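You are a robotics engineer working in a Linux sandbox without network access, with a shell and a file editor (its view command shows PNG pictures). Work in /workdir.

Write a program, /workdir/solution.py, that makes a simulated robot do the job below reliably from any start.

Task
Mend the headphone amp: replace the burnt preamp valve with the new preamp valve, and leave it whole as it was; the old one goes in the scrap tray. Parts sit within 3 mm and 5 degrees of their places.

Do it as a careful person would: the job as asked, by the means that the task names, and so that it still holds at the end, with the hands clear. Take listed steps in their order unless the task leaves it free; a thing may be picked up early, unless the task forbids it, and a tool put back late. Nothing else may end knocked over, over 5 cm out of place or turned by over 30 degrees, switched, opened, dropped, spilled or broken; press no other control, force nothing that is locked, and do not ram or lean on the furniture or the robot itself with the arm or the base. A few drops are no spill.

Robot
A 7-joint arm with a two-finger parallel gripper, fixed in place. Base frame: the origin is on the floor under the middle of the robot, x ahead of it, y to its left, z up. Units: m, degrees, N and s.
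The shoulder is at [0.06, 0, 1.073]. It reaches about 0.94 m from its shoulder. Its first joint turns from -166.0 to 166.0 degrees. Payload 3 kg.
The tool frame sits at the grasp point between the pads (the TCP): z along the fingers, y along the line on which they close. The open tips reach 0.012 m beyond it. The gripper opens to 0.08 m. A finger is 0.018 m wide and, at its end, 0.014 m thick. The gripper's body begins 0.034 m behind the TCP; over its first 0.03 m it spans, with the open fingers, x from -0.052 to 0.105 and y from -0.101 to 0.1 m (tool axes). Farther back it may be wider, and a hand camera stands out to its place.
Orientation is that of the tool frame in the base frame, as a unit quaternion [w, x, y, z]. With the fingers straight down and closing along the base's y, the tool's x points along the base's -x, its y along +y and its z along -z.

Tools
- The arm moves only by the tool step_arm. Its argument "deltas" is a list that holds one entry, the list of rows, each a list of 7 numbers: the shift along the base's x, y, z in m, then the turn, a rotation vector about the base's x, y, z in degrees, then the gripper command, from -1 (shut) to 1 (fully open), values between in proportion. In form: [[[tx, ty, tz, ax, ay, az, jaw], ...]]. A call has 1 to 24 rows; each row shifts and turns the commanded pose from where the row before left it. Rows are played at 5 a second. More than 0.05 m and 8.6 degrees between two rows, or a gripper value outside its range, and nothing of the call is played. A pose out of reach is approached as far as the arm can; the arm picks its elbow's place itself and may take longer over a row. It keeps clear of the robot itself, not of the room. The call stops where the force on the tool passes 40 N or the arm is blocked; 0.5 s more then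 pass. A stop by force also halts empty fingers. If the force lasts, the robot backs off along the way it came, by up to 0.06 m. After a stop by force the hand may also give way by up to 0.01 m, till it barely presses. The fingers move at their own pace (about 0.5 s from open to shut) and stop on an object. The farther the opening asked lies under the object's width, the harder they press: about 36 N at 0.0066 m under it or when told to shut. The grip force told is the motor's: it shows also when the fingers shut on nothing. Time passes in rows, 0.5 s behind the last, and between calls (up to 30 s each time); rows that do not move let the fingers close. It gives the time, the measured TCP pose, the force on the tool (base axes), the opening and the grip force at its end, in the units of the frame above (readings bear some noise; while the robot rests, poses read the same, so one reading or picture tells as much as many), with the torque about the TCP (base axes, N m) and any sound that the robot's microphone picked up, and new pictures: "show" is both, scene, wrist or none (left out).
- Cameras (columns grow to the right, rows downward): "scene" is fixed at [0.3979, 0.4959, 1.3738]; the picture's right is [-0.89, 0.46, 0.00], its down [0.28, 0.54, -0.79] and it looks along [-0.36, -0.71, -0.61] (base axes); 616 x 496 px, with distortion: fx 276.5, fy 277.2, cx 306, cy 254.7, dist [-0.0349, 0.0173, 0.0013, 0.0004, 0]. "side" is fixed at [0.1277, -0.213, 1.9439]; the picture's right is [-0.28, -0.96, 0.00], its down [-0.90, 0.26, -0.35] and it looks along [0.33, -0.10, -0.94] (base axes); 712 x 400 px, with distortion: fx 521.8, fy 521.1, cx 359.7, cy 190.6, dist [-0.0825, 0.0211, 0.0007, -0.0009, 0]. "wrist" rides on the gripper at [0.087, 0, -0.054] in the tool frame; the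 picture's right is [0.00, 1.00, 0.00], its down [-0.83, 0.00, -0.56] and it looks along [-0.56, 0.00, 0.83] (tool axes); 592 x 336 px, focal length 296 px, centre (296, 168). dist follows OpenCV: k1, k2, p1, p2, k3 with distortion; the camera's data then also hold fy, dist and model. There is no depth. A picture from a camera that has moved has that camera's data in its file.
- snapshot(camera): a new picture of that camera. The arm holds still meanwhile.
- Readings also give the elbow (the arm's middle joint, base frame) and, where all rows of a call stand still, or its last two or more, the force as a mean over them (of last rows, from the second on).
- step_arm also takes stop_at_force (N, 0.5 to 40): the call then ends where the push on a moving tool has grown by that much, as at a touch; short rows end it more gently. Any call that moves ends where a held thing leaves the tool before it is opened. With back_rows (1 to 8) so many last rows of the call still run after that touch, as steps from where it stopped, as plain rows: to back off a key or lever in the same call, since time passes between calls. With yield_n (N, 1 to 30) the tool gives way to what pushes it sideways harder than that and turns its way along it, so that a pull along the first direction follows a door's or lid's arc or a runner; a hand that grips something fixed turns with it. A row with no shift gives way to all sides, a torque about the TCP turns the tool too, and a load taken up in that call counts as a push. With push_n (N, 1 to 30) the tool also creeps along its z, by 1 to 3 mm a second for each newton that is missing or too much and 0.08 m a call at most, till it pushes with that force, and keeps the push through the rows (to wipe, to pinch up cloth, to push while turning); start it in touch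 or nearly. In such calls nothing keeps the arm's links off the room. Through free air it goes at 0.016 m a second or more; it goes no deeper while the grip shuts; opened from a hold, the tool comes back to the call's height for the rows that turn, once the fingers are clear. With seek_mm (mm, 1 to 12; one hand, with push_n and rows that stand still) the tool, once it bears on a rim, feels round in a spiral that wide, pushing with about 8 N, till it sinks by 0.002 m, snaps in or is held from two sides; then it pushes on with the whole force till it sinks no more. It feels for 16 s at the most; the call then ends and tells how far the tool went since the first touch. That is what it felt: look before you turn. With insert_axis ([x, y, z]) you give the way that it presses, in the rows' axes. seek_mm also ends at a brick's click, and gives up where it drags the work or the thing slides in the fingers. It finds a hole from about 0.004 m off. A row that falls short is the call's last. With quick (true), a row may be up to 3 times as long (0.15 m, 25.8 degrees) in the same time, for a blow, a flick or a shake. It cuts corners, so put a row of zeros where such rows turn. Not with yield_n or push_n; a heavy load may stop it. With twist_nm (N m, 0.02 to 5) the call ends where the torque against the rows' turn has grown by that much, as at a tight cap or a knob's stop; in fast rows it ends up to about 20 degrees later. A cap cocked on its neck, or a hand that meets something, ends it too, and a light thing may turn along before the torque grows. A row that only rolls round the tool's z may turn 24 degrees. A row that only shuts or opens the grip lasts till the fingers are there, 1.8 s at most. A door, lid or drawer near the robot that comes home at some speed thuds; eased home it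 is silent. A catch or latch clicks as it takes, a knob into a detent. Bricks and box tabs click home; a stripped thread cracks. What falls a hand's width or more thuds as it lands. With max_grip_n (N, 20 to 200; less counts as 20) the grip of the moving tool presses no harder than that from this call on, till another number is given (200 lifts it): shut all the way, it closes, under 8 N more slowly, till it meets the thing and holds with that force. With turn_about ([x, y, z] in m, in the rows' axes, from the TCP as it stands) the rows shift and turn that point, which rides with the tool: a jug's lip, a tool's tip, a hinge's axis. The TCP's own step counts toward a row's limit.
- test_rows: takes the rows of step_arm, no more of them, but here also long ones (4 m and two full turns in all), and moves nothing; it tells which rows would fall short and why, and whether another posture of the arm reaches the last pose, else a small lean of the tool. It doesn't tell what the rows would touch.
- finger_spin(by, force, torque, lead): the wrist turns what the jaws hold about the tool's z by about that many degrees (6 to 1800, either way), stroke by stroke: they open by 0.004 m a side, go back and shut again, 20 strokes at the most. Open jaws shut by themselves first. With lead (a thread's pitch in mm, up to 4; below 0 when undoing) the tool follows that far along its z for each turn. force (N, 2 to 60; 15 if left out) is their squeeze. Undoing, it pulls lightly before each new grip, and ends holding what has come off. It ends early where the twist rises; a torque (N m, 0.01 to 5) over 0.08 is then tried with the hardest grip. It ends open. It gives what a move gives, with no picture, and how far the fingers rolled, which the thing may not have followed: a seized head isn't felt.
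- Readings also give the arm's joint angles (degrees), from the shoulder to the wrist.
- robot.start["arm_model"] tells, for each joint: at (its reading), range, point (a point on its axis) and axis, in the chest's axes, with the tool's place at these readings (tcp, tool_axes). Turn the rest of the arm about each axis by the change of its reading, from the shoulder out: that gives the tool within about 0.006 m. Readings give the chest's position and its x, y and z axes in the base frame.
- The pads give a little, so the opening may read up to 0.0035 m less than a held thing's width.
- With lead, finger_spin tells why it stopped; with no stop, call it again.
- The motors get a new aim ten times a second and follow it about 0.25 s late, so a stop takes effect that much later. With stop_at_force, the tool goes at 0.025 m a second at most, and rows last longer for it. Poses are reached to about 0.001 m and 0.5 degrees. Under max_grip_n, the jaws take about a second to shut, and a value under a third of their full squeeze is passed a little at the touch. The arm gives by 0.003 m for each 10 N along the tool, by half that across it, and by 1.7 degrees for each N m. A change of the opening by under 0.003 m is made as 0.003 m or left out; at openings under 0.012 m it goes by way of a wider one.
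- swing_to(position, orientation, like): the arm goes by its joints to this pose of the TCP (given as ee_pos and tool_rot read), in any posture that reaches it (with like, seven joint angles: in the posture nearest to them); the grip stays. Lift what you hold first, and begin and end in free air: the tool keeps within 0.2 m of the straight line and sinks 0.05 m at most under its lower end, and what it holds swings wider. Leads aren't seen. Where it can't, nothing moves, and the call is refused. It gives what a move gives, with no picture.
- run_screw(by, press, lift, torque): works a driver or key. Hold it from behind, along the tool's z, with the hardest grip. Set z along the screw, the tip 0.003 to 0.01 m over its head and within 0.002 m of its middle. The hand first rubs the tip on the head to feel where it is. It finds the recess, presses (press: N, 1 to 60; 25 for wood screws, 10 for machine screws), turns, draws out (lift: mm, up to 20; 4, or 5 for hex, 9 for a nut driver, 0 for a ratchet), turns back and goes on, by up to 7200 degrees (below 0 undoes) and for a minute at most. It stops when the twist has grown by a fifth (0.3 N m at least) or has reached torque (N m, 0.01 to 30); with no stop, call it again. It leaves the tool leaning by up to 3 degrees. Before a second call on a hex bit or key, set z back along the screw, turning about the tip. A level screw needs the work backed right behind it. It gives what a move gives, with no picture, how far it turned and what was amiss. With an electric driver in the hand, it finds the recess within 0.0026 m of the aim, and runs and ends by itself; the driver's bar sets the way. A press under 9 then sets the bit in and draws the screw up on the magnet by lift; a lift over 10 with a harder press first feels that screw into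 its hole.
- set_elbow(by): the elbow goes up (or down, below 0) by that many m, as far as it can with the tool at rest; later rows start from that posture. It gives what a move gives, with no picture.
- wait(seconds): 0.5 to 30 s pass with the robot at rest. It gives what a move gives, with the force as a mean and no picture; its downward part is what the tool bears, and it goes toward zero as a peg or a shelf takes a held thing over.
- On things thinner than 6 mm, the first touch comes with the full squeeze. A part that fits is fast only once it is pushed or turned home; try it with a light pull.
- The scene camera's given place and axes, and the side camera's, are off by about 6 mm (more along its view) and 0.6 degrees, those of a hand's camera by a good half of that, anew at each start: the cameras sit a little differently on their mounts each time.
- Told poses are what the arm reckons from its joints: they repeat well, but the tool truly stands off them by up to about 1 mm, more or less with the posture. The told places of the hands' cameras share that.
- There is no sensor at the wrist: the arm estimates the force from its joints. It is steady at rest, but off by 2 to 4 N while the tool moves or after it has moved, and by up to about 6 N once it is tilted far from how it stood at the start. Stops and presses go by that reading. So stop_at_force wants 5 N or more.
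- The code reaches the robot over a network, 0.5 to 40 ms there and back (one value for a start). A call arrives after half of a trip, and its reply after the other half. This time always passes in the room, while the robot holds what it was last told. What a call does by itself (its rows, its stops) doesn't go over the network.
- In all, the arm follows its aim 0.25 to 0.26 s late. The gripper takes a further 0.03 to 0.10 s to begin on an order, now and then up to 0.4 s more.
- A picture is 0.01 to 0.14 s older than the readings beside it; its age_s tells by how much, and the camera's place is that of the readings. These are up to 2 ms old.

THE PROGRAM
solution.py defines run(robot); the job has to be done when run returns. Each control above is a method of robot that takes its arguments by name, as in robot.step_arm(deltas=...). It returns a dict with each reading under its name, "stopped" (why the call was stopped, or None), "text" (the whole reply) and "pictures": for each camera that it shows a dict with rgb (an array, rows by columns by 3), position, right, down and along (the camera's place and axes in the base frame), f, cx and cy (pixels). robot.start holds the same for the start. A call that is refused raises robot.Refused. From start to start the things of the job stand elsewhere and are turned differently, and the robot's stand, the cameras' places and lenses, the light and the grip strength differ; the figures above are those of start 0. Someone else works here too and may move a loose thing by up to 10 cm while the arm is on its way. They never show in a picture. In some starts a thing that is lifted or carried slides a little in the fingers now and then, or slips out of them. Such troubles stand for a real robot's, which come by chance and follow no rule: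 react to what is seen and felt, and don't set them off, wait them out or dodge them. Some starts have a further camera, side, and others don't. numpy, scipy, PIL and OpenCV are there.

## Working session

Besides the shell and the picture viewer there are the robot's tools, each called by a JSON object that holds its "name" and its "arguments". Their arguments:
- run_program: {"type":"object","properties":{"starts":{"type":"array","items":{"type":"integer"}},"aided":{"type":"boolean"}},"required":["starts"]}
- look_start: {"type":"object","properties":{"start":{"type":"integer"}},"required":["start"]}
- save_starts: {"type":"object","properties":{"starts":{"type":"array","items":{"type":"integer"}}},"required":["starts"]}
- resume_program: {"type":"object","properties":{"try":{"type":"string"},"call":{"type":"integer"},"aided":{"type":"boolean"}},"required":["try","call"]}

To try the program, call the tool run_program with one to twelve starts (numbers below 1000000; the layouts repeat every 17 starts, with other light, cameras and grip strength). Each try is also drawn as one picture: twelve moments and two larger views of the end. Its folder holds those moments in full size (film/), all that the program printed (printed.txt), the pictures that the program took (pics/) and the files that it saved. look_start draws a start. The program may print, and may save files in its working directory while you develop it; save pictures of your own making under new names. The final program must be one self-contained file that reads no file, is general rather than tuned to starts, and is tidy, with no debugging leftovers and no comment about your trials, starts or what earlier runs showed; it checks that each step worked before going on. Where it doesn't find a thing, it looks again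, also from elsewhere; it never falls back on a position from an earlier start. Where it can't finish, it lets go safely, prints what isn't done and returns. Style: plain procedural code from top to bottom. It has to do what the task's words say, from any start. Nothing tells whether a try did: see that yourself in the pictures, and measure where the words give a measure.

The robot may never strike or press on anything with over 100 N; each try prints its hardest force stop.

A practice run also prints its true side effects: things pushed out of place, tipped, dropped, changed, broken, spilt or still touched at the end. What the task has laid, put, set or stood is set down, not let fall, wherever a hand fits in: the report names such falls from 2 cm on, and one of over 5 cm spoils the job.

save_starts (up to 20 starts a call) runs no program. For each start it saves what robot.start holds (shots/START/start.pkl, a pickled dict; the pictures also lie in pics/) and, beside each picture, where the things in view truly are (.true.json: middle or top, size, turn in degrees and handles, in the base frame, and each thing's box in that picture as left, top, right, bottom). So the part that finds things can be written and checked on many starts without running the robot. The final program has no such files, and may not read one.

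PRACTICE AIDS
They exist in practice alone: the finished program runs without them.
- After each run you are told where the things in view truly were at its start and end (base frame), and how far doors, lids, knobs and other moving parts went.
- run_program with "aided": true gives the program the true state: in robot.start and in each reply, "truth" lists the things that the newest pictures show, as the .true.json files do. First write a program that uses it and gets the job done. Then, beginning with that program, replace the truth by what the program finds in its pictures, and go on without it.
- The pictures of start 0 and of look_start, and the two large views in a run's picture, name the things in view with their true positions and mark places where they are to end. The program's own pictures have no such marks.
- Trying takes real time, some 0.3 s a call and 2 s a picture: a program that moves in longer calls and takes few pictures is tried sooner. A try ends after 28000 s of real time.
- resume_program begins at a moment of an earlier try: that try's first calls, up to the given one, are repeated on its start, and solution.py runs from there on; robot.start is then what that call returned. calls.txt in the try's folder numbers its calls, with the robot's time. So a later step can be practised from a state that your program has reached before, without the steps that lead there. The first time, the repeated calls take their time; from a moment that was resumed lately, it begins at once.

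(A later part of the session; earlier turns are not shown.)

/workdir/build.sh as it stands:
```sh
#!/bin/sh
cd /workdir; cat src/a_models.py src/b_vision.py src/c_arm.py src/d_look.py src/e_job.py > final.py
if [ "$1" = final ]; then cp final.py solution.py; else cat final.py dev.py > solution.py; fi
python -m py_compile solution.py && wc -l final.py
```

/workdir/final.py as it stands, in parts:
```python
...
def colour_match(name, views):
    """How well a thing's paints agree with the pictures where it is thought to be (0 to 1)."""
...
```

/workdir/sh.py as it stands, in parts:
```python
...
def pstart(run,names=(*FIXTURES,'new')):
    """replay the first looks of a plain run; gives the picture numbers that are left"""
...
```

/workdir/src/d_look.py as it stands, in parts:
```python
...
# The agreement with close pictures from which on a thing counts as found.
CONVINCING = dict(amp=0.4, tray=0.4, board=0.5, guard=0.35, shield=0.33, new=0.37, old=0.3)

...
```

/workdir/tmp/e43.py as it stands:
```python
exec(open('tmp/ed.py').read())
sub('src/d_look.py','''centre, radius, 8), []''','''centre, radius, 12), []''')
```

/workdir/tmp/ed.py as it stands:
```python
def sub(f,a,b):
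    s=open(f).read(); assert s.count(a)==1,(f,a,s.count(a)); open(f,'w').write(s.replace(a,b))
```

View /workdir/tmp/m.png

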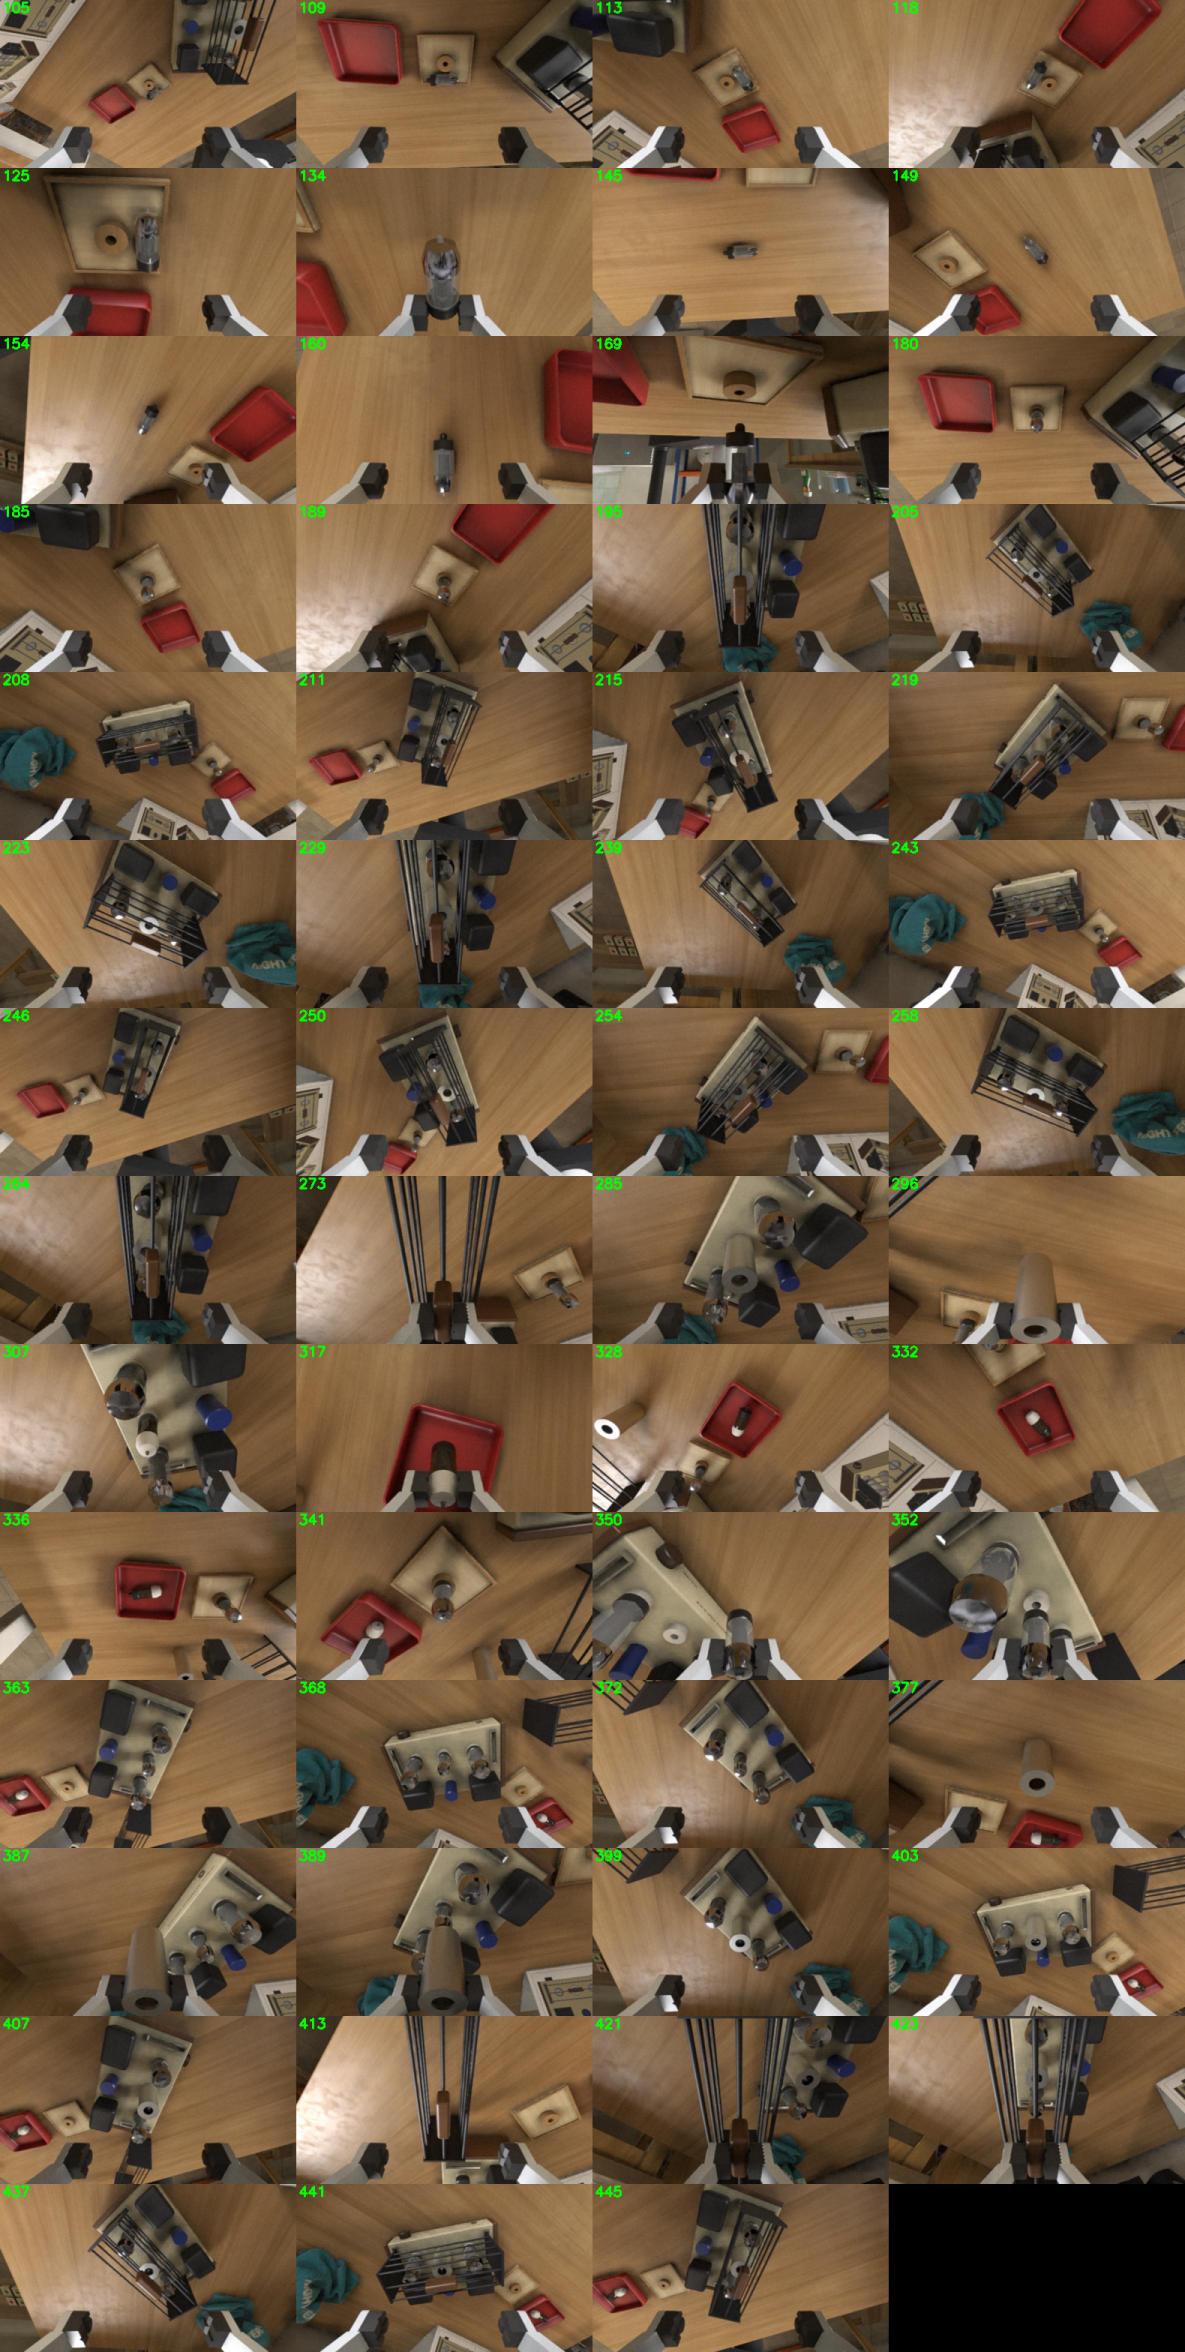

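{"name": "run_program", "arguments": {"starts": [102,103,104,105,106,107,108,109,110]}}

```text
start 102: the program ran to its end; ended at 570 s after 304 calls; force stops 0; side effects: none; picture: runs/040_start102/film.png
truly, at the start (base frame, m): headphone amp middle [0.478, -0.61, 0.786], turned -132.0 degrees; valve shield middle [0.463, -0.596, 0.823], turned -132.0 degrees; valve guard middle [0.463, -0.596, 0.845], turned -132.0 degrees; power valve middle [0.497, -0.558, 0.829], turned -132.0 degrees; power valve middle [0.428, -0.635, 0.829], turned -132.0 degrees; new preamp valve middle [0.569, -0.161, 0.758], turned 12.0 degrees; scrap tray inside top [0.559, -0.051, 0.744], turned -89.0 degrees
truly, at the end (base frame, m): headphone amp middle [0.478, -0.61, 0.786], turned -132.0 degrees; valve shield middle [0.462, -0.596, 0.823], turned -118.0 degrees; valve guard middle [0.462, -0.596, 0.845], turned -132.0 degrees; power valve middle [0.497, -0.558, 0.829], turned -132.0 degrees; power valve middle [0.428, -0.635, 0.829], turned -132.0 degrees; new preamp valve middle [0.463, -0.597, 0.821], turned 155.0 degrees; burnt preamp valve middle [0.558, -0.045, 0.754], turned 178.0 degrees; scrap tray inside top [0.559, -0.051, 0.744], turned -89.0 degrees; heated propagator lamp switch middle [0.48, -1.014, 0.885], turned to -0.0 degrees (shut 0.0, open 48.0); cress seedling middle [0.2, -0.92, 0.913], turned 80.0 degrees; heated propagator warmth selector middle [0.4, -1.021, 0.894], turned to 0.0 degrees (shut 0.0, open 150.0); teal band t-shirt middle [0.813, -0.621, 0.772], its own corners (two of the hem, then the upper outer ends) [[0.734, -0.625, 0.741], [0.806, -0.617, 0.741], [0.862, -0.719, 0.741], [0.758, -0.544, 0.741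]], the middle of its top edge [0.897, -0.643, 0.745], 21% lying open
truly, parts that move: kitchen scale tare button slides from 0 (shut) to 2 (open) mm: -0 at the start, -0 to -0 on the way, -0 at the end; toaster browning dial turns from 0 (shut) to 250 (open) degrees: 100 at the start, 100 to 100 on the way, 100 at the end; toaster lever slides from 0 (shut) to 76 (open) mm: -0 at the start, -0 to -0 on the way, -0 at the end; toaster cancel button slides from 0 (shut) to 2 (open) mm: -0 at the start, -0 to -0 on the way, -0 at the end; heated propagator lamp switch turns from 0 (shut) to 48 (open) degrees: -0 at the start, -0 to -0 on the way, -0 at the end; heated propagator warmth selector turns from 0 (shut) to 150 (open) degrees: 0 at the start, 0 to 0 on the way, 0 at the end
The amp is mended.

start 103: the program ran to its end; ended at 614 s after 332 calls; force stops 0; side effects: none; picture: runs/040_start103/film.png
truly, at the start (base frame, m): headphone amp middle [0.804, 0.12, 0.786], turned -93.0 degrees; valve shield middle [0.783, 0.121, 0.823], turned -93.0 degrees; valve guard middle [0.783, 0.121, 0.845], turned -93.0 degrees; power valve middle [0.786, 0.173, 0.829], turned -93.0 degrees; power valve middle [0.78, 0.069, 0.829], turned -93.0 degrees; new preamp valve middle [0.5, 0.488, 0.758], turned 58.0 degrees; scrap tray inside top [0.412, 0.552, 0.744], turned -43.0 degrees; cress seedling middle [0.792, -0.297, 0.913], turned 125.0 degrees
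truly, at the end (base frame, m): headphone amp middle [0.804, 0.12, 0.786], turned -93.0 degrees; valve shield middle [0.783, 0.121, 0.823], turned -93.0 degrees; valve guard middle [0.783, 0.121, 0.845], turned -93.0 degrees; power valve middle [0.786, 0.173, 0.829], turned -93.0 degrees; power valve middle [0.78, 0.069, 0.829], turned -93.0 degrees; new preamp valve middle [0.783, 0.121, 0.821], turned -166.0 degrees; burnt preamp valve middle [0.41, 0.551, 0.754], turned -138.0 degrees; scrap tray inside top [0.412, 0.552, 0.744], turned -43.0 degrees; teal band t-shirt middle [1.014, 0.348, 0.772], its own corners (two of the hem, then the upper outer ends) [[0.961, 0.289, 0.741], [1.006, 0.346, 0.741], [1.118, 0.313, 0.741], [0.921, 0.364, 0.741]], the middle of its top edge [1.089, 0.391, 0.745], 21% lying open
truly, parts that move: heated propagator lamp switch turns from 0 (shut) to 48 (open) degrees: -0 at the start, -0 to -0 on the way, -0 at the end; heated propagator warmth selector turns from 0 (shut) to 150 (open) degrees: 0 at the start, 0 to 0 on the way, 0 at the end; kitchen scale tare button slides from 0 (shut) to 2 (open) mm: -0 at the start, -0 to -0 on the way, -0 at the end
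Setback: the valve guard is not where it was.
The amp is mended.

start 104: the program ran to its end; ended at 586 s after 306 calls; force stops 0; side effects: none; picture: runs/040_start104/film.png
truly, at the start (base frame, m): headphone amp middle [0.693, 0.039, 0.786], turned -40.0 degrees; valve shield middle [0.68, 0.023, 0.823], turned -40.0 degrees; valve guard middle [0.68, 0.023, 0.845], turned -40.0 degrees; power valve middle [0.639, 0.057, 0.829], turned -40.0 degrees; power valve middle [0.72, -0.01, 0.829], turned -40.0 degrees; new preamp valve middle [0.588, 0.445, 0.756], turned 125.0 degrees; scrap tray inside top [0.457, 0.511, 0.744], turned -45.0 degrees; scrap tray middle [0.457, 0.511, 0.752], turned -45.0 degrees; valve board middle [0.539, 0.417, 0.749], turned -45.0 degrees
truly, at the end (base frame, m): headphone amp middle [0.693, 0.039, 0.786], turned -40.0 degrees; valve shield middle [0.681, 0.024, 0.823], turned -40.0 degrees; valve guard middle [0.68, 0.024, 0.845], turned -40.0 degrees; power valve middle [0.639, 0.057, 0.829], turned -40.0 degrees; power valve middle [0.72, -0.01, 0.829], turned -40.0 degrees; new preamp valve middle [0.68, 0.023, 0.821], turned 171.0 degrees; burnt preamp valve middle [0.456, 0.512, 0.754], turned 58.0 degrees; scrap tray inside top [0.457, 0.511, 0.744], turned -46.0 degrees; cress seedling middle [0.827, -0.333, 0.913], turned 125.0 degrees
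truly, parts that move: heated propagator lamp switch turns from 0 (shut) to 48 (open) degrees: -0 at the start, -0 to -0 on the way, -0 at the end; heated propagator warmth selector turns from 0 (shut) to 150 (open) degrees: 0 at the start, 0 to 0 on the way, 0 at the end
The amp is mended.

start 105: the program ran to its end; ended at 560 s after 305 calls; force stops 0; side effects: none; picture: runs/040_start105/film.png
truly, at the start (base frame, m): headphone amp middle [0.47, -0.503, 0.786], turned -103.0 degrees; valve shield middle [0.45, -0.498, 0.823], turned -103.0 degrees; valve guard middle [0.45, -0.498, 0.845], turned -103.0 degrees; power valve middle [0.462, -0.447, 0.829], turned -103.0 degrees; power valve middle [0.439, -0.549, 0.829], turned -103.0 degrees; new preamp valve middle [0.5, -0.252, 0.758], turned -43.0 degrees; burnt preamp valve middle [0.45, -0.498, 0.821], turned -103.0 degrees; scrap tray inside top [0.553, -0.12, 0.744], turned -91.0 degrees; valve board middle [0.535, -0.239, 0.749], turned -92.0 degrees; scrap tray middle [0.553, -0.12, 0.752], turned -91.0 degrees
truly, at the end (base frame, m): headphone amp middle [0.47, -0.503, 0.786], turned -103.0 degrees; valve shield middle [0.45, -0.499, 0.823], turned -100.0 degrees; valve guard middle [0.451, -0.499, 0.845], turned -103.0 degrees; power valve middle [0.462, -0.447, 0.829], turned -103.0 degrees; power valve middle [0.439, -0.549, 0.829], turned -103.0 degrees; new preamp valve middle [0.451, -0.499, 0.821], turned 170.0 degrees; burnt preamp valve middle [0.556, -0.113, 0.754], turned -163.0 degrees; scrap tray inside top [0.554, -0.12, 0.744], turned -91.0 degrees; valve board middle [0.535, -0.238, 0.749], turned -93.0 degrees
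truly, parts that move: kitchen scale tare button slides from 0 (shut) to 2 (open) mm: -0 at the start, -0 to -0 on the way, -0 at the end; toaster browning dial turns from 0 (shut) to 250 (open) degrees: 100 at the start, 100 to 100 on the way, 100 at the end; toaster lever slides from 0 (shut) to 76 (open) mm: -0 at the start, -0 to -0 on the way, -0 at the end; toaster cancel button slides from 0 (shut) to 2 (open) mm: -0 at the start, -0 to -0 on the way, -0 at the end
Setback: the valve guard slipped out of the fingers.
The amp is mended.

start 106: the program ran to its end; ended at 543 s after 306 calls; force stops 0; side effects: none; picture: runs/040_start106/film.png
truly, at the start (base frame, m): headphone amp middle [0.595, -0.452, 0.786], turned -155.0 degrees; valve shield middle [0.587, -0.433, 0.823], turned -155.0 degrees; valve guard middle [0.587, -0.433, 0.845], turned -155.0 degrees; power valve middle [0.634, -0.411, 0.829], turned -155.0 degrees; power valve middle [0.54, -0.456, 0.829], turned -155.0 degrees; new preamp valve middle [0.546, -0.18, 0.75], turned -102.0 degrees; scrap tray inside top [0.61, 0.04, 0.744], turned -80.0 degrees; valve board middle [0.58, -0.09, 0.749], turned -90.0 degrees
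truly, at the end (base frame, m): headphone amp middle [0.595, -0.452, 0.786], turned -155.0 degrees; valve shield middle [0.586, -0.433, 0.823], turned -166.0 degrees; valve guard middle [0.586, -0.433, 0.845], turned -155.0 degrees; power valve middle [0.634, -0.411, 0.829], turned -155.0 degrees; power valve middle [0.54, -0.456, 0.829], turned -155.0 degrees; new preamp valve middle [0.587, -0.434, 0.821], turned -8.0 degrees; burnt preamp valve middle [0.61, 0.04, 0.754], turned -173.0 degrees; scrap tray inside top [0.61, 0.04, 0.744], turned -80.0 degrees; teal band t-shirt middle [0.863, -0.521, 0.772], its own corners (two of the hem, then the upper outer ends) [[0.784, -0.525, 0.741], [0.856, -0.517, 0.741], [0.912, -0.619, 0.741], [0.808, -0.444, 0.741]], the middle of its top edge [0.947, -0.543, 0.745], 21% lying open; valve board middle [0.58, -0.09, 0.749], turned -90.0 degrees; jacket middle [1.002, -0.317, 1.23], turned -85.0 degrees
truly, parts that move: kitchen scale tare button slides from 0 (shut) to 2 (open) mm: -0 at the start, -0 to -0 on the way, -0 at the end; toaster browning dial turns from 0 (shut) to 250 (open) degrees: 100 at the start, 100 to 100 on the way, 100 at the end; toaster cancel button slides from 0 (shut) to 2 (open) mm: -0 at the start, -0 to -0 on the way, -0 at the end; toaster lever slides from 0 (shut) to 76 (open) mm: -0 at the start, -0 to -0 on the way, -0 at the end; heated propagator lamp switch turns from 0 (shut) to 48 (open) degrees: -0 at the start, -0 to -0 on the way, -0 at the end
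Setback: the valve shield slipped out of the fingers.
The amp is mended.

start 107: the program ran to its end; ended at 503 s after 275 calls; force stops 0; side effects: none; picture: runs/040_start107/film.png
truly, at the start (base frame, m): headphone amp middle [0.494, -0.399, 0.786], turned -36.0 degrees; valve shield middle [0.482, -0.416, 0.823], turned -36.0 degrees; valve guard middle [0.482, -0.416, 0.845], turned -36.0 degrees; power valve middle [0.44, -0.386, 0.829], turned -36.0 degrees; power valve middle [0.524, -0.446, 0.829], turned -36.0 degrees; new preamp valve middle [0.551, -0.029, 0.759], turned -1.0 degrees; scrap tray inside top [0.549, 0.099, 0.744], turned -104.0 degrees
truly, at the end (base frame, m): headphone amp middle [0.494, -0.399, 0.786], turned -36.0 degrees; valve shield middle [0.482, -0.415, 0.823], turned -36.0 degrees; valve guard middle [0.482, -0.416, 0.845], turned -36.0 degrees; power valve middle [0.44, -0.386, 0.829], turned -36.0 degrees; power valve middle [0.524, -0.446, 0.829], turned -36.0 degrees; new preamp valve middle [0.482, -0.416, 0.821], turned 126.0 degrees; burnt preamp valve middle [0.545, 0.101, 0.754], turned 49.0 degrees; scrap tray inside top [0.549, 0.099, 0.744], turned -104.0 degrees; cress seedling middle [0.25, -0.77, 0.913], turned 80.0 degrees; heated propagator lamp switch middle [0.53, -0.864, 0.885], turned to -0.0 degrees (shut 0.0, open 48.0)
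truly, parts that move: kitchen scale tare button slides from 0 (shut) to 2 (open) mm: -0 at the start, -0 to -0 on the way, -0 at the end; toaster browning dial turns from 0 (shut) to 250 (open) degrees: 100 at the start, 100 to 100 on the way, 100 at the end; heated propagator lamp switch turns from 0 (shut) to 48 (open) degrees: -0 at the start, -0 to -0 on the way, -0 at the end; heated propagator warmth selector turns from 0 (shut) to 150 (open) degrees: 0 at the start, 0 to 0 on the way, 0 at the end
The amp is mended.

start 108: the program ran to its end; ended at 546 s after 300 calls; force stops 0; side effects: none; picture: runs/040_start108/film.png
truly, at the start (base frame, m): headphone amp middle [0.582, -0.383, 0.786], turned -119.0 degrees; valve shield middle [0.564, -0.373, 0.823], turned -119.0 degrees; valve guard middle [0.564, -0.373, 0.845], turned -119.0 degrees; power valve middle [0.589, -0.328, 0.829], turned -119.0 degrees; power valve middle [0.538, -0.419, 0.829], turned -119.0 degrees; new preamp valve middle [0.625, -0.117, 0.756], turned 72.0 degrees; burnt preamp valve middle [0.564, -0.373, 0.821], turned -119.0 degrees; scrap tray inside top [0.619, -0.004, 0.744], turned -82.0 degrees; cress seedling middle [0.25, -0.87, 0.913], turned 80.0 degrees
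truly, at the end (base frame, m): headphone amp middle [0.582, -0.383, 0.786], turned -119.0 degrees; valve shield middle [0.564, -0.374, 0.823], turned -120.0 degrees; valve guard middle [0.564, -0.374, 0.845], turned -119.0 degrees; power valve middle [0.589, -0.328, 0.829], turned -119.0 degrees; power valve middle [0.538, -0.419, 0.829], turned -119.0 degrees; new preamp valve middle [0.564, -0.373, 0.821], turned 127.0 degrees; burnt preamp valve middle [0.618, -0.001, 0.754], turned 172.0 degrees; scrap tray inside top [0.619, -0.004, 0.744], turned -82.0 degrees; valve board middle [0.624, -0.143, 0.749], turned -88.0 degrees; jacket middle [1.002, -0.367, 1.23], turned -85.0 degrees
truly, parts that move: kitchen scale tare button slides from 0 (shut) to 2 (open) mm: -0 at the start, -0 to -0 on the way, -0 at the end; toaster browning dial turns from 0 (shut) to 250 (open) degrees: 100 at the start, 100 to 100 on the way, 100 at the end; toaster cancel button slides from 0 (shut) to 2 (open) mm: -0 at the start, -0 to -0 on the way, -0 at the end; toaster lever slides from 0 (shut) to 76 (open) mm: -0 at the start, -0 to -0 on the way, -0 at the end
The amp is mended.

start 109: the program ran to its end; ended at 565 s after 301 calls; force stops 0; side effects: none; picture: runs/040_start109/film.png
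truly, at the start (base frame, m): headphone amp middle [0.77, 0.212, 0.786], turned -65.0 degrees; valve shield middle [0.751, 0.203, 0.823], turned -65.0 degrees; valve guard middle [0.751, 0.203, 0.845], turned -65.0 degrees; power valve middle [0.729, 0.25, 0.829], turned -65.0 degrees; power valve middle [0.773, 0.156, 0.829], turned -65.0 degrees; new preamp valve middle [0.482, 0.446, 0.75], turned -50.0 degrees; scrap tray inside top [0.402, 0.448, 0.744], turned -23.0 degrees
truly, at the end (base frame, m): headphone amp middle [0.77, 0.212, 0.786], turned -65.0 degrees; valve shield middle [0.751, 0.203, 0.823], turned -64.0 degrees; valve guard middle [0.752, 0.203, 0.845], turned -65.0 degrees; power valve middle [0.729, 0.25, 0.829], turned -65.0 degrees; power valve middle [0.773, 0.156, 0.829], turned -65.0 degrees; new preamp valve middle [0.751, 0.203, 0.821], turned -134.0 degrees; burnt preamp valve middle [0.396, 0.451, 0.754], turned -117.0 degrees; scrap tray inside top [0.402, 0.448, 0.744], turned -23.0 degrees; teal band t-shirt middle [1.014, 0.278, 0.772], its own corners (two of the hem, then the upper outer ends) [[0.961, 0.218, 0.741], [1.006, 0.275, 0.741], [1.118, 0.243, 0.741], [0.921, 0.293, 0.741]], the middle of its top edge [1.089, 0.321, 0.745], 21% lying open; valve board middle [0.514, 0.38, 0.749], turned -23.0 degrees; jacket middle [0.968, 0.52, 1.23], turned -40.0 degrees
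truly, parts that move: kitchen scale tare button slides from 0 (shut) to 2 (open) mm: -0 at the start, -0 to -0 on the way, -0 at the end
The amp is mended.

start 110: the program ran to its end; ended at 559 s after 300 calls; force stops 0; side effects: none; picture: runs/040_start110/film.png
truly, at the start (base frame, m): headphone amp middle [0.798, 0.173, 0.786], turned -46.0 degrees; valve shield middle [0.783, 0.158, 0.823], turned -46.0 degrees; valve guard middle [0.783, 0.158, 0.845], turned -46.0 degrees; power valve middle [0.747, 0.196, 0.829], turned -46.0 degrees; power valve middle [0.819, 0.121, 0.829], turned -46.0 degrees; new preamp valve middle [0.561, 0.389, 0.76], turned 171.0 degrees; scrap tray inside top [0.455, 0.453, 0.744], turned -47.0 degrees
truly, at the end (base frame, m): headphone amp middle [0.798, 0.173, 0.786], turned -46.0 degrees; valve shield middle [0.783, 0.158, 0.823], turned -46.0 degrees; valve guard middle [0.782, 0.159, 0.845], turned -46.0 degrees; power valve middle [0.747, 0.196, 0.829], turned -46.0 degrees; power valve middle [0.819, 0.121, 0.829], turned -46.0 degrees; new preamp valve middle [0.783, 0.158, 0.821], turned -150.0 degrees; burnt preamp valve middle [0.452, 0.458, 0.754], turned -136.0 degrees; scrap tray inside top [0.455, 0.453, 0.744], turned -47.0 degrees; teal band t-shirt middle [1.049, 0.242, 0.772], its own corners (two of the hem, then the upper outer ends) [[0.996, 0.183, 0.741], [1.042, 0.24, 0.741], [1.154, 0.207, 0.741], [0.956, 0.258, 0.741]], the middle of its top edge [1.124, 0.285, 0.745], 21% lying open; jacket middle [1.004, 0.484, 1.23], turned -40.0 degrees; valve board middle [0.55, 0.348, 0.749], turned -57.0 degrees
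truly, parts that move: kitchen scale tare button slides from 0 (shut) to 2 (open) mm: -0 at the start, -0 to -0 on the way, -0 at the end
The amp is mended.
```

```bash
cd /workdir && cat > tmp/marg.py <<'EOF'
exec(open('sh.py').read())
runs=sorted(glob.glob('runs/035_start*')+glob.glob('runs/040_start*')+[r for r in glob.glob('runs/034_start*') if '89' not in r[-2:]],key=lambda r:int(r.split('start')[1]))
LOGS=[]
def best_match(name,views,f=best_match):
    r=f(name,views); LOGS.append(f'{name} {r[0]:.2f}'); return r
def agreement(name,views,slack,reaches=(9,6,4,2,2),calibrate=False,f=agreement):
    r=f(name,views,slack,reaches,calibrate)
    if calibrate: LOGS.append(f'cal {r:.2f} (col {colour_match(name,views):.2f})')
    return r
for run in runs[int(sys.argv[1])::2]:
    LOGS.clear()
    try: pstart(run)
    except Exception as e: LOGS.append(f'failed {e}')
    print(run.split('start')[1],*LOGS,flush=True)
EOF
export OMP_NUM_THREADS=1; (timeout 570 python tmp/marg.py 0 > tmp/mg0.txt & timeout 570 python tmp/marg.py 1 > tmp/mg1.txt; wait); cat tmp/mg?.txt | sort -n
```

```text
85 amp 0.49 cal 0.63 (col 0.51) cal 0.60 (col 0.46) tray 0.61 board 0.71 new 0.54
86 amp 0.34 cal 0.61 (col 0.51) cal 0.63 (col 0.52) tray 0.55 board 0.67 new 0.64
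87 amp 0.30 cal 0.59 (col 0.49) cal 0.59 (col 0.47) tray 0.53 board 0.71 new 0.61
88 amp 0.37 cal 0.62 (col 0.52) cal 0.59 (col 0.48) tray 0.56 board 0.71 new 0.57
89 amp 0.40 cal 0.54 (col 0.44) cal 0.53 (col 0.41) tray 0.48 board 0.75 new 0.51
90 amp 0.35 cal 0.60 (col 0.47) cal 0.57 (col 0.41) tray 0.59 board 0.72 new 0.62
91 amp 0.46 cal 0.67 (col 0.54) cal 0.64 (col 0.49) tray 0.65 board 0.77 new 0.60
92 amp 0.42 cal 0.64 (col 0.54) cal 0.65 (col 0.55) tray 0.62 board 0.73 new 0.55
93 amp 0.38 cal 0.65 (col 0.56) cal 0.62 (col 0.49) tray 0.60 board 0.75 new 0.67
94 amp 0.22 cal 0.57 (col 0.47) cal 0.55 (col 0.41) tray 0.47 board 0.72 new 0.57
95 amp 0.45 cal 0.66 (col 0.57) cal 0.62 (col 0.53) tray 0.61 board 0.74 new 0.52
96 amp 0.40 cal 0.67 (col 0.57) cal 0.62 (col 0.51) tray 0.58 board 0.73 new 0.53
97 amp 0.31 cal 0.61 (col 0.52) cal 0.56 (col 0.42) tray 0.64 board 0.71 new 0.62
98 amp 0.34 cal 0.66 (col 0.55) cal 0.63 (col 0.50) tray 0.63 board 0.78 new 0.68
99 amp 0.60 cal 0.68 (col 0.64) cal 0.65 (col 0.62) tray 0.55 board 0.61 new 0.54
100 amp 0.43 cal 0.60 (col 0.51) cal 0.59 (col 0.50) tray 0.64 board 0.81 new 0.56
101 amp 0.35 cal 0.69 (col 0.62) cal 0.68 (col 0.61) tray 0.67 board 0.78 new 0.63
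102 amp 0.45 cal 0.70 (col 0.60) cal 0.64 (col 0.51) tray 0.67 board 0.73 new 0.56
103 amp 0.25 cal 0.62 (col 0.58) cal 0.62 (col 0.55) tray 0.45 board 0.65 new 0.53
104 amp 0.44 cal 0.60 (col 0.56) cal 0.58 (col 0.53) tray 0.67 board 0.73 new 0.57
105 amp 0.26 cal 0.59 (col 0.49) cal 0.55 (col 0.44) tray 0.63 board 0.61 new 0.57
106 amp 0.31 cal 0.66 (col 0.56) cal 0.61 (col 0.49) tray 0.55 board 0.76 new 0.49
107 amp 0.41 cal 0.61 (col 0.48) cal 0.58 (col 0.44) tray 0.58 board 0.74 new 0.65
108 amp 0.36 cal 0.66 (col 0.54) cal 0.65 (col 0.53) tray 0.55 board 0.74 new 0.55
109 amp 0.36 cal 0.61 (col 0.50) cal 0.60 (col 0.49) tray 0.65 board 0.78 new 0.50
110 amp 0.39 cal 0.57 (col 0.51) cal 0.57 (col 0.49) tray 0.56 board 0.71 new 0.59
```

{"name": "save_starts", "arguments": {"starts": [200,201,202,203,204,205,206,207,208,209,210,211,212,213,214,215,216,217,218,219]}}

```text
shots/200: start.pkl, pics/000_scene.true.json, pics/000_wrist.true.json, pics/000_side.true.json
shots/201: start.pkl, pics/000_scene.true.json, pics/000_wrist.true.json, pics/000_side.true.json
shots/202: start.pkl, pics/000_scene.true.json, pics/000_wrist.true.json, pics/000_side.true.json
shots/203: start.pkl, pics/000_scene.true.json, pics/000_wrist.true.json, pics/000_side.true.json
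shots/204: start.pkl, pics/000_scene.true.json, pics/000_wrist.true.json, pics/000_side.true.json
shots/205: start.pkl, pics/000_scene.true.json, pics/000_wrist.true.json, pics/000_side.true.json
shots/206: start.pkl, pics/000_scene.true.json, pics/000_wrist.true.json, pics/000_side.true.json
shots/207: start.pkl, pics/000_scene.true.json, pics/000_wrist.true.json, pics/000_side.true.json
shots/208: start.pkl, pics/000_scene.true.json, pics/000_wrist.true.json, pics/000_side.true.json
shots/209: start.pkl, pics/000_scene.true.json, pics/000_wrist.true.json, pics/000_side.true.json
shots/210: start.pkl, pics/000_scene.true.json, pics/000_wrist.true.json, pics/000_side.true.json
shots/211: start.pkl, pics/000_scene.true.json, pics/000_wrist.true.json, pics/000_side.true.json
shots/212: start.pkl, pics/000_scene.true.json, pics/000_wrist.true.json, pics/000_side.true.json
shots/213: start.pkl, pics/000_scene.true.json, pics/000_wrist.true.json, pics/000_side.true.json
shots/214: start.pkl, pics/000_scene.true.json, pics/000_wrist.true.json, pics/000_side.true.json
shots/215: start.pkl, pics/000_scene.true.json, pics/000_wrist.true.json, pics/000_side.true.json
shots/216: start.pkl, pics/000_scene.true.json, pics/000_wrist.true.json, pics/000_side.true.json
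shots/217: start.pkl, pics/000_scene.true.json, pics/000_wrist.true.json, pics/000_side.true.json
shots/218: start.pkl, pics/000_scene.true.json, pics/000_wrist.true.json, pics/000_side.true.json
shots/219: start.pkl, pics/000_scene.true.json, pics/000_wrist.true.json, pics/000_side.true.json
```

```bash
cd /workdir && cat > tmp/e44.py <<'EOF'
exec(open('tmp/ed.py').read())
sub('src/d_look.py','amp=0.4, tray=0.4, board=0.5','amp=0.4, tray=0.32, board=0.5')
EOF
python tmp/e44.py && ./build.sh final
```

```text
1638 final.py
```

{"name": "save_starts", "arguments": {"starts": [220,221,222,223,224,225,226,227,228,229,230,231,232,233,234,235,236,237,238,239]}}

```text
shots/220: start.pkl, pics/000_scene.true.json, pics/000_wrist.true.json, pics/000_side.true.json
shots/221: start.pkl, pics/000_scene.true.json, pics/000_wrist.true.json, pics/000_side.true.json
shots/222: start.pkl, pics/000_scene.true.json, pics/000_wrist.true.json, pics/000_side.true.json
shots/223: start.pkl, pics/000_scene.true.json, pics/000_wrist.true.json, pics/000_side.true.json
shots/224: start.pkl, pics/000_scene.true.json, pics/000_wrist.true.json, pics/000_side.true.json
shots/225: start.pkl, pics/000_scene.true.json, pics/000_wrist.true.json, pics/000_side.true.json
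shots/226: start.pkl, pics/000_scene.true.json, pics/000_wrist.true.json, pics/000_side.true.json
shots/227: start.pkl, pics/000_scene.true.json, pics/000_wrist.true.json, pics/000_side.true.json
shots/228: start.pkl, pics/000_scene.true.json, pics/000_wrist.true.json, pics/000_side.true.json
shots/229: start.pkl, pics/000_scene.true.json, pics/000_wrist.true.json, pics/000_side.true.json
shots/230: start.pkl, pics/000_scene.true.json, pics/000_wrist.true.json, pics/000_side.true.json
shots/231: start.pkl, pics/000_scene.true.json, pics/000_wrist.true.json, pics/000_side.true.json
shots/232: start.pkl, pics/000_scene.true.json, pics/000_wrist.true.json, pics/000_side.true.json
shots/233: start.pkl, pics/000_scene.true.json, pics/000_wrist.true.json, pics/000_side.true.json
shots/234: start.pkl, pics/000_scene.true.json, pics/000_wrist.true.json, pics/000_side.true.json
shots/235: start.pkl, pics/000_scene.true.json, pics/000_wrist.true.json, pics/000_side.true.json
shots/236: start.pkl, pics/000_scene.true.json, pics/000_wrist.true.json, pics/000_side.true.json
shots/237: start.pkl, pics/000_scene.true.json, pics/000_wrist.true.json, pics/000_side.true.json
shots/238: start.pkl, pics/000_scene.true.json, pics/000_wrist.true.json, pics/000_side.true.json
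shots/239: start.pkl, pics/000_scene.true.json, pics/000_wrist.true.json, pics/000_side.true.json
```

{"name": "save_starts", "arguments": {"starts": [240,241,242,243,244,245,246,247,248,249,250,251,252,253,254,255,256,257,258,259]}}

```text
shots/240: start.pkl, pics/000_scene.true.json, pics/000_wrist.true.json, pics/000_side.true.json
shots/241: start.pkl, pics/000_scene.true.json, pics/000_wrist.true.json, pics/000_side.true.json
shots/242: start.pkl, pics/000_scene.true.json, pics/000_wrist.true.json, pics/000_side.true.json
shots/243: start.pkl, pics/000_scene.true.json, pics/000_wrist.true.json, pics/000_side.true.json
shots/244: start.pkl, pics/000_scene.true.json, pics/000_wrist.true.json, pics/000_side.true.json
shots/245: start.pkl, pics/000_scene.true.json, pics/000_wrist.true.json, pics/000_side.true.json
shots/246: start.pkl, pics/000_scene.true.json, pics/000_wrist.true.json, pics/000_side.true.json
shots/247: start.pkl, pics/000_scene.true.json, pics/000_wrist.true.json, pics/000_side.true.json
shots/248: start.pkl, pics/000_scene.true.json, pics/000_wrist.true.json, pics/000_side.true.json
shots/249: start.pkl, pics/000_scene.true.json, pics/000_wrist.true.json, pics/000_side.true.json
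shots/250: start.pkl, pics/000_scene.true.json, pics/000_wrist.true.json, pics/000_side.true.json
shots/251: start.pkl, pics/000_scene.true.json, pics/000_wrist.true.json, pics/000_side.true.json
shots/252: start.pkl, pics/000_scene.true.json, pics/000_wrist.true.json, pics/000_side.true.json
shots/253: start.pkl, pics/000_scene.true.json, pics/000_wrist.true.json, pics/000_side.true.json
shots/254: start.pkl, pics/000_scene.true.json, pics/000_wrist.true.json, pics/000_side.true.json
shots/255: start.pkl, pics/000_scene.true.json, pics/000_wrist.true.json, pics/000_side.true.json
shots/256: start.pkl, pics/000_scene.true.json, pics/000_wrist.true.json, pics/000_side.true.json
shots/257: start.pkl, pics/000_scene.true.json, pics/000_wrist.true.json, pics/000_side.true.json
shots/258: start.pkl, pics/000_scene.true.json, pics/000_wrist.true.json, pics/000_side.true.json
shots/259: start.pkl, pics/000_scene.true.json, pics/000_wrist.true.json, pics/000_side.true.json
```

{"name": "save_starts", "arguments": {"starts": [260,261,262,263,264,265,266,267,268,269,270,271,272,273,274,275,276,277,278,279]}}

```text
shots/260: start.pkl, pics/000_scene.true.json, pics/000_wrist.true.json, pics/000_side.true.json
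shots/261: start.pkl, pics/000_scene.true.json, pics/000_wrist.true.json, pics/000_side.true.json
shots/262: start.pkl, pics/000_scene.true.json, pics/000_wrist.true.json, pics/000_side.true.json
shots/263: start.pkl, pics/000_scene.true.json, pics/000_wrist.true.json, pics/000_side.true.json
shots/264: start.pkl, pics/000_scene.true.json, pics/000_wrist.true.json, pics/000_side.true.json
shots/265: start.pkl, pics/000_scene.true.json, pics/000_wrist.true.json, pics/000_side.true.json
shots/266: start.pkl, pics/000_scene.true.json, pics/000_wrist.true.json, pics/000_side.true.json
shots/267: start.pkl, pics/000_scene.true.json, pics/000_wrist.true.json, pics/000_side.true.json
shots/268: start.pkl, pics/000_scene.true.json, pics/000_wrist.true.json, pics/000_side.true.json
shots/269: start.pkl, pics/000_scene.true.json, pics/000_wrist.true.json, pics/000_side.true.json
shots/270: start.pkl, pics/000_scene.true.json, pics/000_wrist.true.json, pics/000_side.true.json
shots/271: start.pkl, pics/000_scene.true.json, pics/000_wrist.true.json, pics/000_side.true.json
shots/272: start.pkl, pics/000_scene.true.json, pics/000_wrist.true.json, pics/000_side.true.json
shots/273: start.pkl, pics/000_scene.true.json, pics/000_wrist.true.json, pics/000_side.true.json
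shots/274: start.pkl, pics/000_scene.true.json, pics/000_wrist.true.json, pics/000_side.true.json
shots/275: start.pkl, pics/000_scene.true.json, pics/000_wrist.true.json, pics/000_side.true.json
shots/276: start.pkl, pics/000_scene.true.json, pics/000_wrist.true.json, pics/000_side.true.json
shots/277: start.pkl, pics/000_scene.true.json, pics/000_wrist.true.json, pics/000_side.true.json
shots/278: start.pkl, pics/000_scene.true.json, pics/000_wrist.true.json, pics/000_side.true.json
shots/279: start.pkl, pics/000_scene.true.json, pics/000_wrist.true.json, pics/000_side.true.json
```

{"name": "save_starts", "arguments": {"starts": [280,281,282,283,284,285,286,287,288,289,290,291,292,293,294,295,296,297,298,299]}}

```text
shots/280: start.pkl, pics/000_scene.true.json, pics/000_wrist.true.json, pics/000_side.true.json
shots/281: start.pkl, pics/000_scene.true.json, pics/000_wrist.true.json, pics/000_side.true.json
shots/282: start.pkl, pics/000_scene.true.json, pics/000_wrist.true.json, pics/000_side.true.json
shots/283: start.pkl, pics/000_scene.true.json, pics/000_wrist.true.json, pics/000_side.true.json
shots/284: start.pkl, pics/000_scene.true.json, pics/000_wrist.true.json, pics/000_side.true.json
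shots/285: start.pkl, pics/000_scene.true.json, pics/000_wrist.true.json, pics/000_side.true.json
shots/286: start.pkl, pics/000_scene.true.json, pics/000_wrist.true.json, pics/000_side.true.json
shots/287: start.pkl, pics/000_scene.true.json, pics/000_wrist.true.json, pics/000_side.true.json
shots/288: start.pkl, pics/000_scene.true.json, pics/000_wrist.true.json, pics/000_side.true.json
shots/289: start.pkl, pics/000_scene.true.json, pics/000_wrist.true.json, pics/000_side.true.json
shots/290: start.pkl, pics/000_scene.true.json, pics/000_wrist.true.json, pics/000_side.true.json
shots/291: start.pkl, pics/000_scene.true.json, pics/000_wrist.true.json, pics/000_side.true.json
shots/292: start.pkl, pics/000_scene.true.json, pics/000_wrist.true.json, pics/000_side.true.json
shots/293: start.pkl, pics/000_scene.true.json, pics/000_wrist.true.json, pics/000_side.true.json
shots/294: start.pkl, pics/000_scene.true.json, pics/000_wrist.true.json, pics/000_side.true.json
shots/295: start.pkl, pics/000_scene.true.json, pics/000_wrist.true.json, pics/000_side.true.json
shots/296: start.pkl, pics/000_scene.true.json, pics/000_wrist.true.json, pics/000_side.true.json
shots/297: start.pkl, pics/000_scene.true.json, pics/000_wrist.true.json, pics/000_side.true.json
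shots/298: start.pkl, pics/000_scene.true.json, pics/000_wrist.true.json, pics/000_side.true.json
shots/299: start.pkl, pics/000_scene.true.json, pics/000_wrist.true.json, pics/000_side.true.json
```

{"name": "save_starts", "arguments": {"starts": [300,301,302,303,304,305,306,307,308,309,310,311,312,313,314,315,316,317,318,319]}}

```text
shots/300: start.pkl, pics/000_scene.true.json, pics/000_wrist.true.json, pics/000_side.true.json
shots/301: start.pkl, pics/000_scene.true.json, pics/000_wrist.true.json, pics/000_side.true.json
shots/302: start.pkl, pics/000_scene.true.json, pics/000_wrist.true.json, pics/000_side.true.json
shots/303: start.pkl, pics/000_scene.true.json, pics/000_wrist.true.json, pics/000_side.true.json
shots/304: start.pkl, pics/000_scene.true.json, pics/000_wrist.true.json, pics/000_side.true.json
shots/305: start.pkl, pics/000_scene.true.json, pics/000_wrist.true.json, pics/000_side.true.json
shots/306: start.pkl, pics/000_scene.true.json, pics/000_wrist.true.json, pics/000_side.true.json
shots/307: start.pkl, pics/000_scene.true.json, pics/000_wrist.true.json, pics/000_side.true.json
shots/308: start.pkl, pics/000_scene.true.json, pics/000_wrist.true.json, pics/000_side.true.json
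shots/309: start.pkl, pics/000_scene.true.json, pics/000_wrist.true.json, pics/000_side.true.json
shots/310: start.pkl, pics/000_scene.true.json, pics/000_wrist.true.json, pics/000_side.true.json
shots/311: start.pkl, pics/000_scene.true.json, pics/000_wrist.true.json, pics/000_side.true.json
shots/312: start.pkl, pics/000_scene.true.json, pics/000_wrist.true.json, pics/000_side.true.json
shots/313: start.pkl, pics/000_scene.true.json, pics/000_wrist.true.json, pics/000_side.true.json
shots/314: start.pkl, pics/000_scene.true.json, pics/000_wrist.true.json, pics/000_side.true.json
shots/315: start.pkl, pics/000_scene.true.json, pics/000_wrist.true.json, pics/000_side.true.json
shots/316: start.pkl, pics/000_scene.true.json, pics/000_wrist.true.json, pics/000_side.true.json
shots/317: start.pkl, pics/000_scene.true.json, pics/000_wrist.true.json, pics/000_side.true.json
shots/318: start.pkl, pics/000_scene.true.json, pics/000_wrist.true.json, pics/000_side.true.json
shots/319: start.pkl, pics/000_scene.true.json, pics/000_wrist.true.json, pics/000_side.true.json
```

{"name": "save_starts", "arguments": {"starts": [320,321,322,323,324,325,326,327,328,329,330,331,332,333,334,335,336,337,338,339]}}

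```text
shots/320: start.pkl, pics/000_scene.true.json, pics/000_wrist.true.json, pics/000_side.true.json
shots/321: start.pkl, pics/000_scene.true.json, pics/000_wrist.true.json, pics/000_side.true.json
shots/322: start.pkl, pics/000_scene.true.json, pics/000_wrist.true.json, pics/000_side.true.json
shots/323: start.pkl, pics/000_scene.true.json, pics/000_wrist.true.json, pics/000_side.true.json
shots/324: start.pkl, pics/000_scene.true.json, pics/000_wrist.true.json, pics/000_side.true.json
shots/325: start.pkl, pics/000_scene.true.json, pics/000_wrist.true.json, pics/000_side.true.json
shots/326: start.pkl, pics/000_scene.true.json, pics/000_wrist.true.json, pics/000_side.true.json
shots/327: start.pkl, pics/000_scene.true.json, pics/000_wrist.true.json, pics/000_side.true.json
shots/328: start.pkl, pics/000_scene.true.json, pics/000_wrist.true.json, pics/000_side.true.json
shots/329: start.pkl, pics/000_scene.true.json, pics/000_wrist.true.json, pics/000_side.true.json
shots/330: start.pkl, pics/000_scene.true.json, pics/000_wrist.true.json, pics/000_side.true.json
shots/331: start.pkl, pics/000_scene.true.json, pics/000_wrist.true.json, pics/000_side.true.json
shots/332: start.pkl, pics/000_scene.true.json, pics/000_wrist.true.json, pics/000_side.true.json
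shots/333: start.pkl, pics/000_scene.true.json, pics/000_wrist.true.json, pics/000_side.true.json
shots/334: start.pkl, pics/000_scene.true.json, pics/000_wrist.true.json, pics/000_side.true.json
shots/335: start.pkl, pics/000_scene.true.json, pics/000_wrist.true.json, pics/000_side.true.json
shots/336: start.pkl, pics/000_scene.true.json, pics/000_wrist.true.json, pics/000_side.true.json
shots/337: start.pkl, pics/000_scene.true.json, pics/000_wrist.true.json, pics/000_side.true.json
shots/338: start.pkl, pics/000_scene.true.json, pics/000_wrist.true.json, pics/000_side.true.json
shots/339: start.pkl, pics/000_scene.true.json, pics/000_wrist.true.json, pics/000_side.true.json
```

{"name": "save_starts", "arguments": {"starts": [340,341,342,343,344,345,346,347,348,349,350,351,352,353,354,355,356,357,358,359]}}

```text
shots/340: start.pkl, pics/000_scene.true.json, pics/000_wrist.true.json, pics/000_side.true.json
shots/341: start.pkl, pics/000_scene.true.json, pics/000_wrist.true.json, pics/000_side.true.json
shots/342: start.pkl, pics/000_scene.true.json, pics/000_wrist.true.json, pics/000_side.true.json
shots/343: start.pkl, pics/000_scene.true.json, pics/000_wrist.true.json, pics/000_side.true.json
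shots/344: start.pkl, pics/000_scene.true.json, pics/000_wrist.true.json, pics/000_side.true.json
shots/345: start.pkl, pics/000_scene.true.json, pics/000_wrist.true.json, pics/000_side.true.json
shots/346: start.pkl, pics/000_scene.true.json, pics/000_wrist.true.json, pics/000_side.true.json
shots/347: start.pkl, pics/000_scene.true.json, pics/000_wrist.true.json, pics/000_side.true.json
shots/348: start.pkl, pics/000_scene.true.json, pics/000_wrist.true.json, pics/000_side.true.json
shots/349: start.pkl, pics/000_scene.true.json, pics/000_wrist.true.json, pics/000_side.true.json
shots/350: start.pkl, pics/000_scene.true.json, pics/000_wrist.true.json, pics/000_side.true.json
shots/351: start.pkl, pics/000_scene.true.json, pics/000_wrist.true.json, pics/000_side.true.json
shots/352: start.pkl, pics/000_scene.true.json, pics/000_wrist.true.json, pics/000_side.true.json
shots/353: start.pkl, pics/000_scene.true.json, pics/000_wrist.true.json, pics/000_side.true.json
shots/354: start.pkl, pics/000_scene.true.json, pics/000_wrist.true.json, pics/000_side.true.json
shots/355: start.pkl, pics/000_scene.true.json, pics/000_wrist.true.json, pics/000_side.true.json
shots/356: start.pkl, pics/000_scene.true.json, pics/000_wrist.true.json, pics/000_side.true.json
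shots/357: start.pkl, pics/000_scene.true.json, pics/000_wrist.true.json, pics/000_side.true.json
shots/358: start.pkl, pics/000_scene.true.json, pics/000_wrist.true.json, pics/000_side.true.json
shots/359: start.pkl, pics/000_scene.true.json, pics/000_wrist.true.json, pics/000_side.true.json
```

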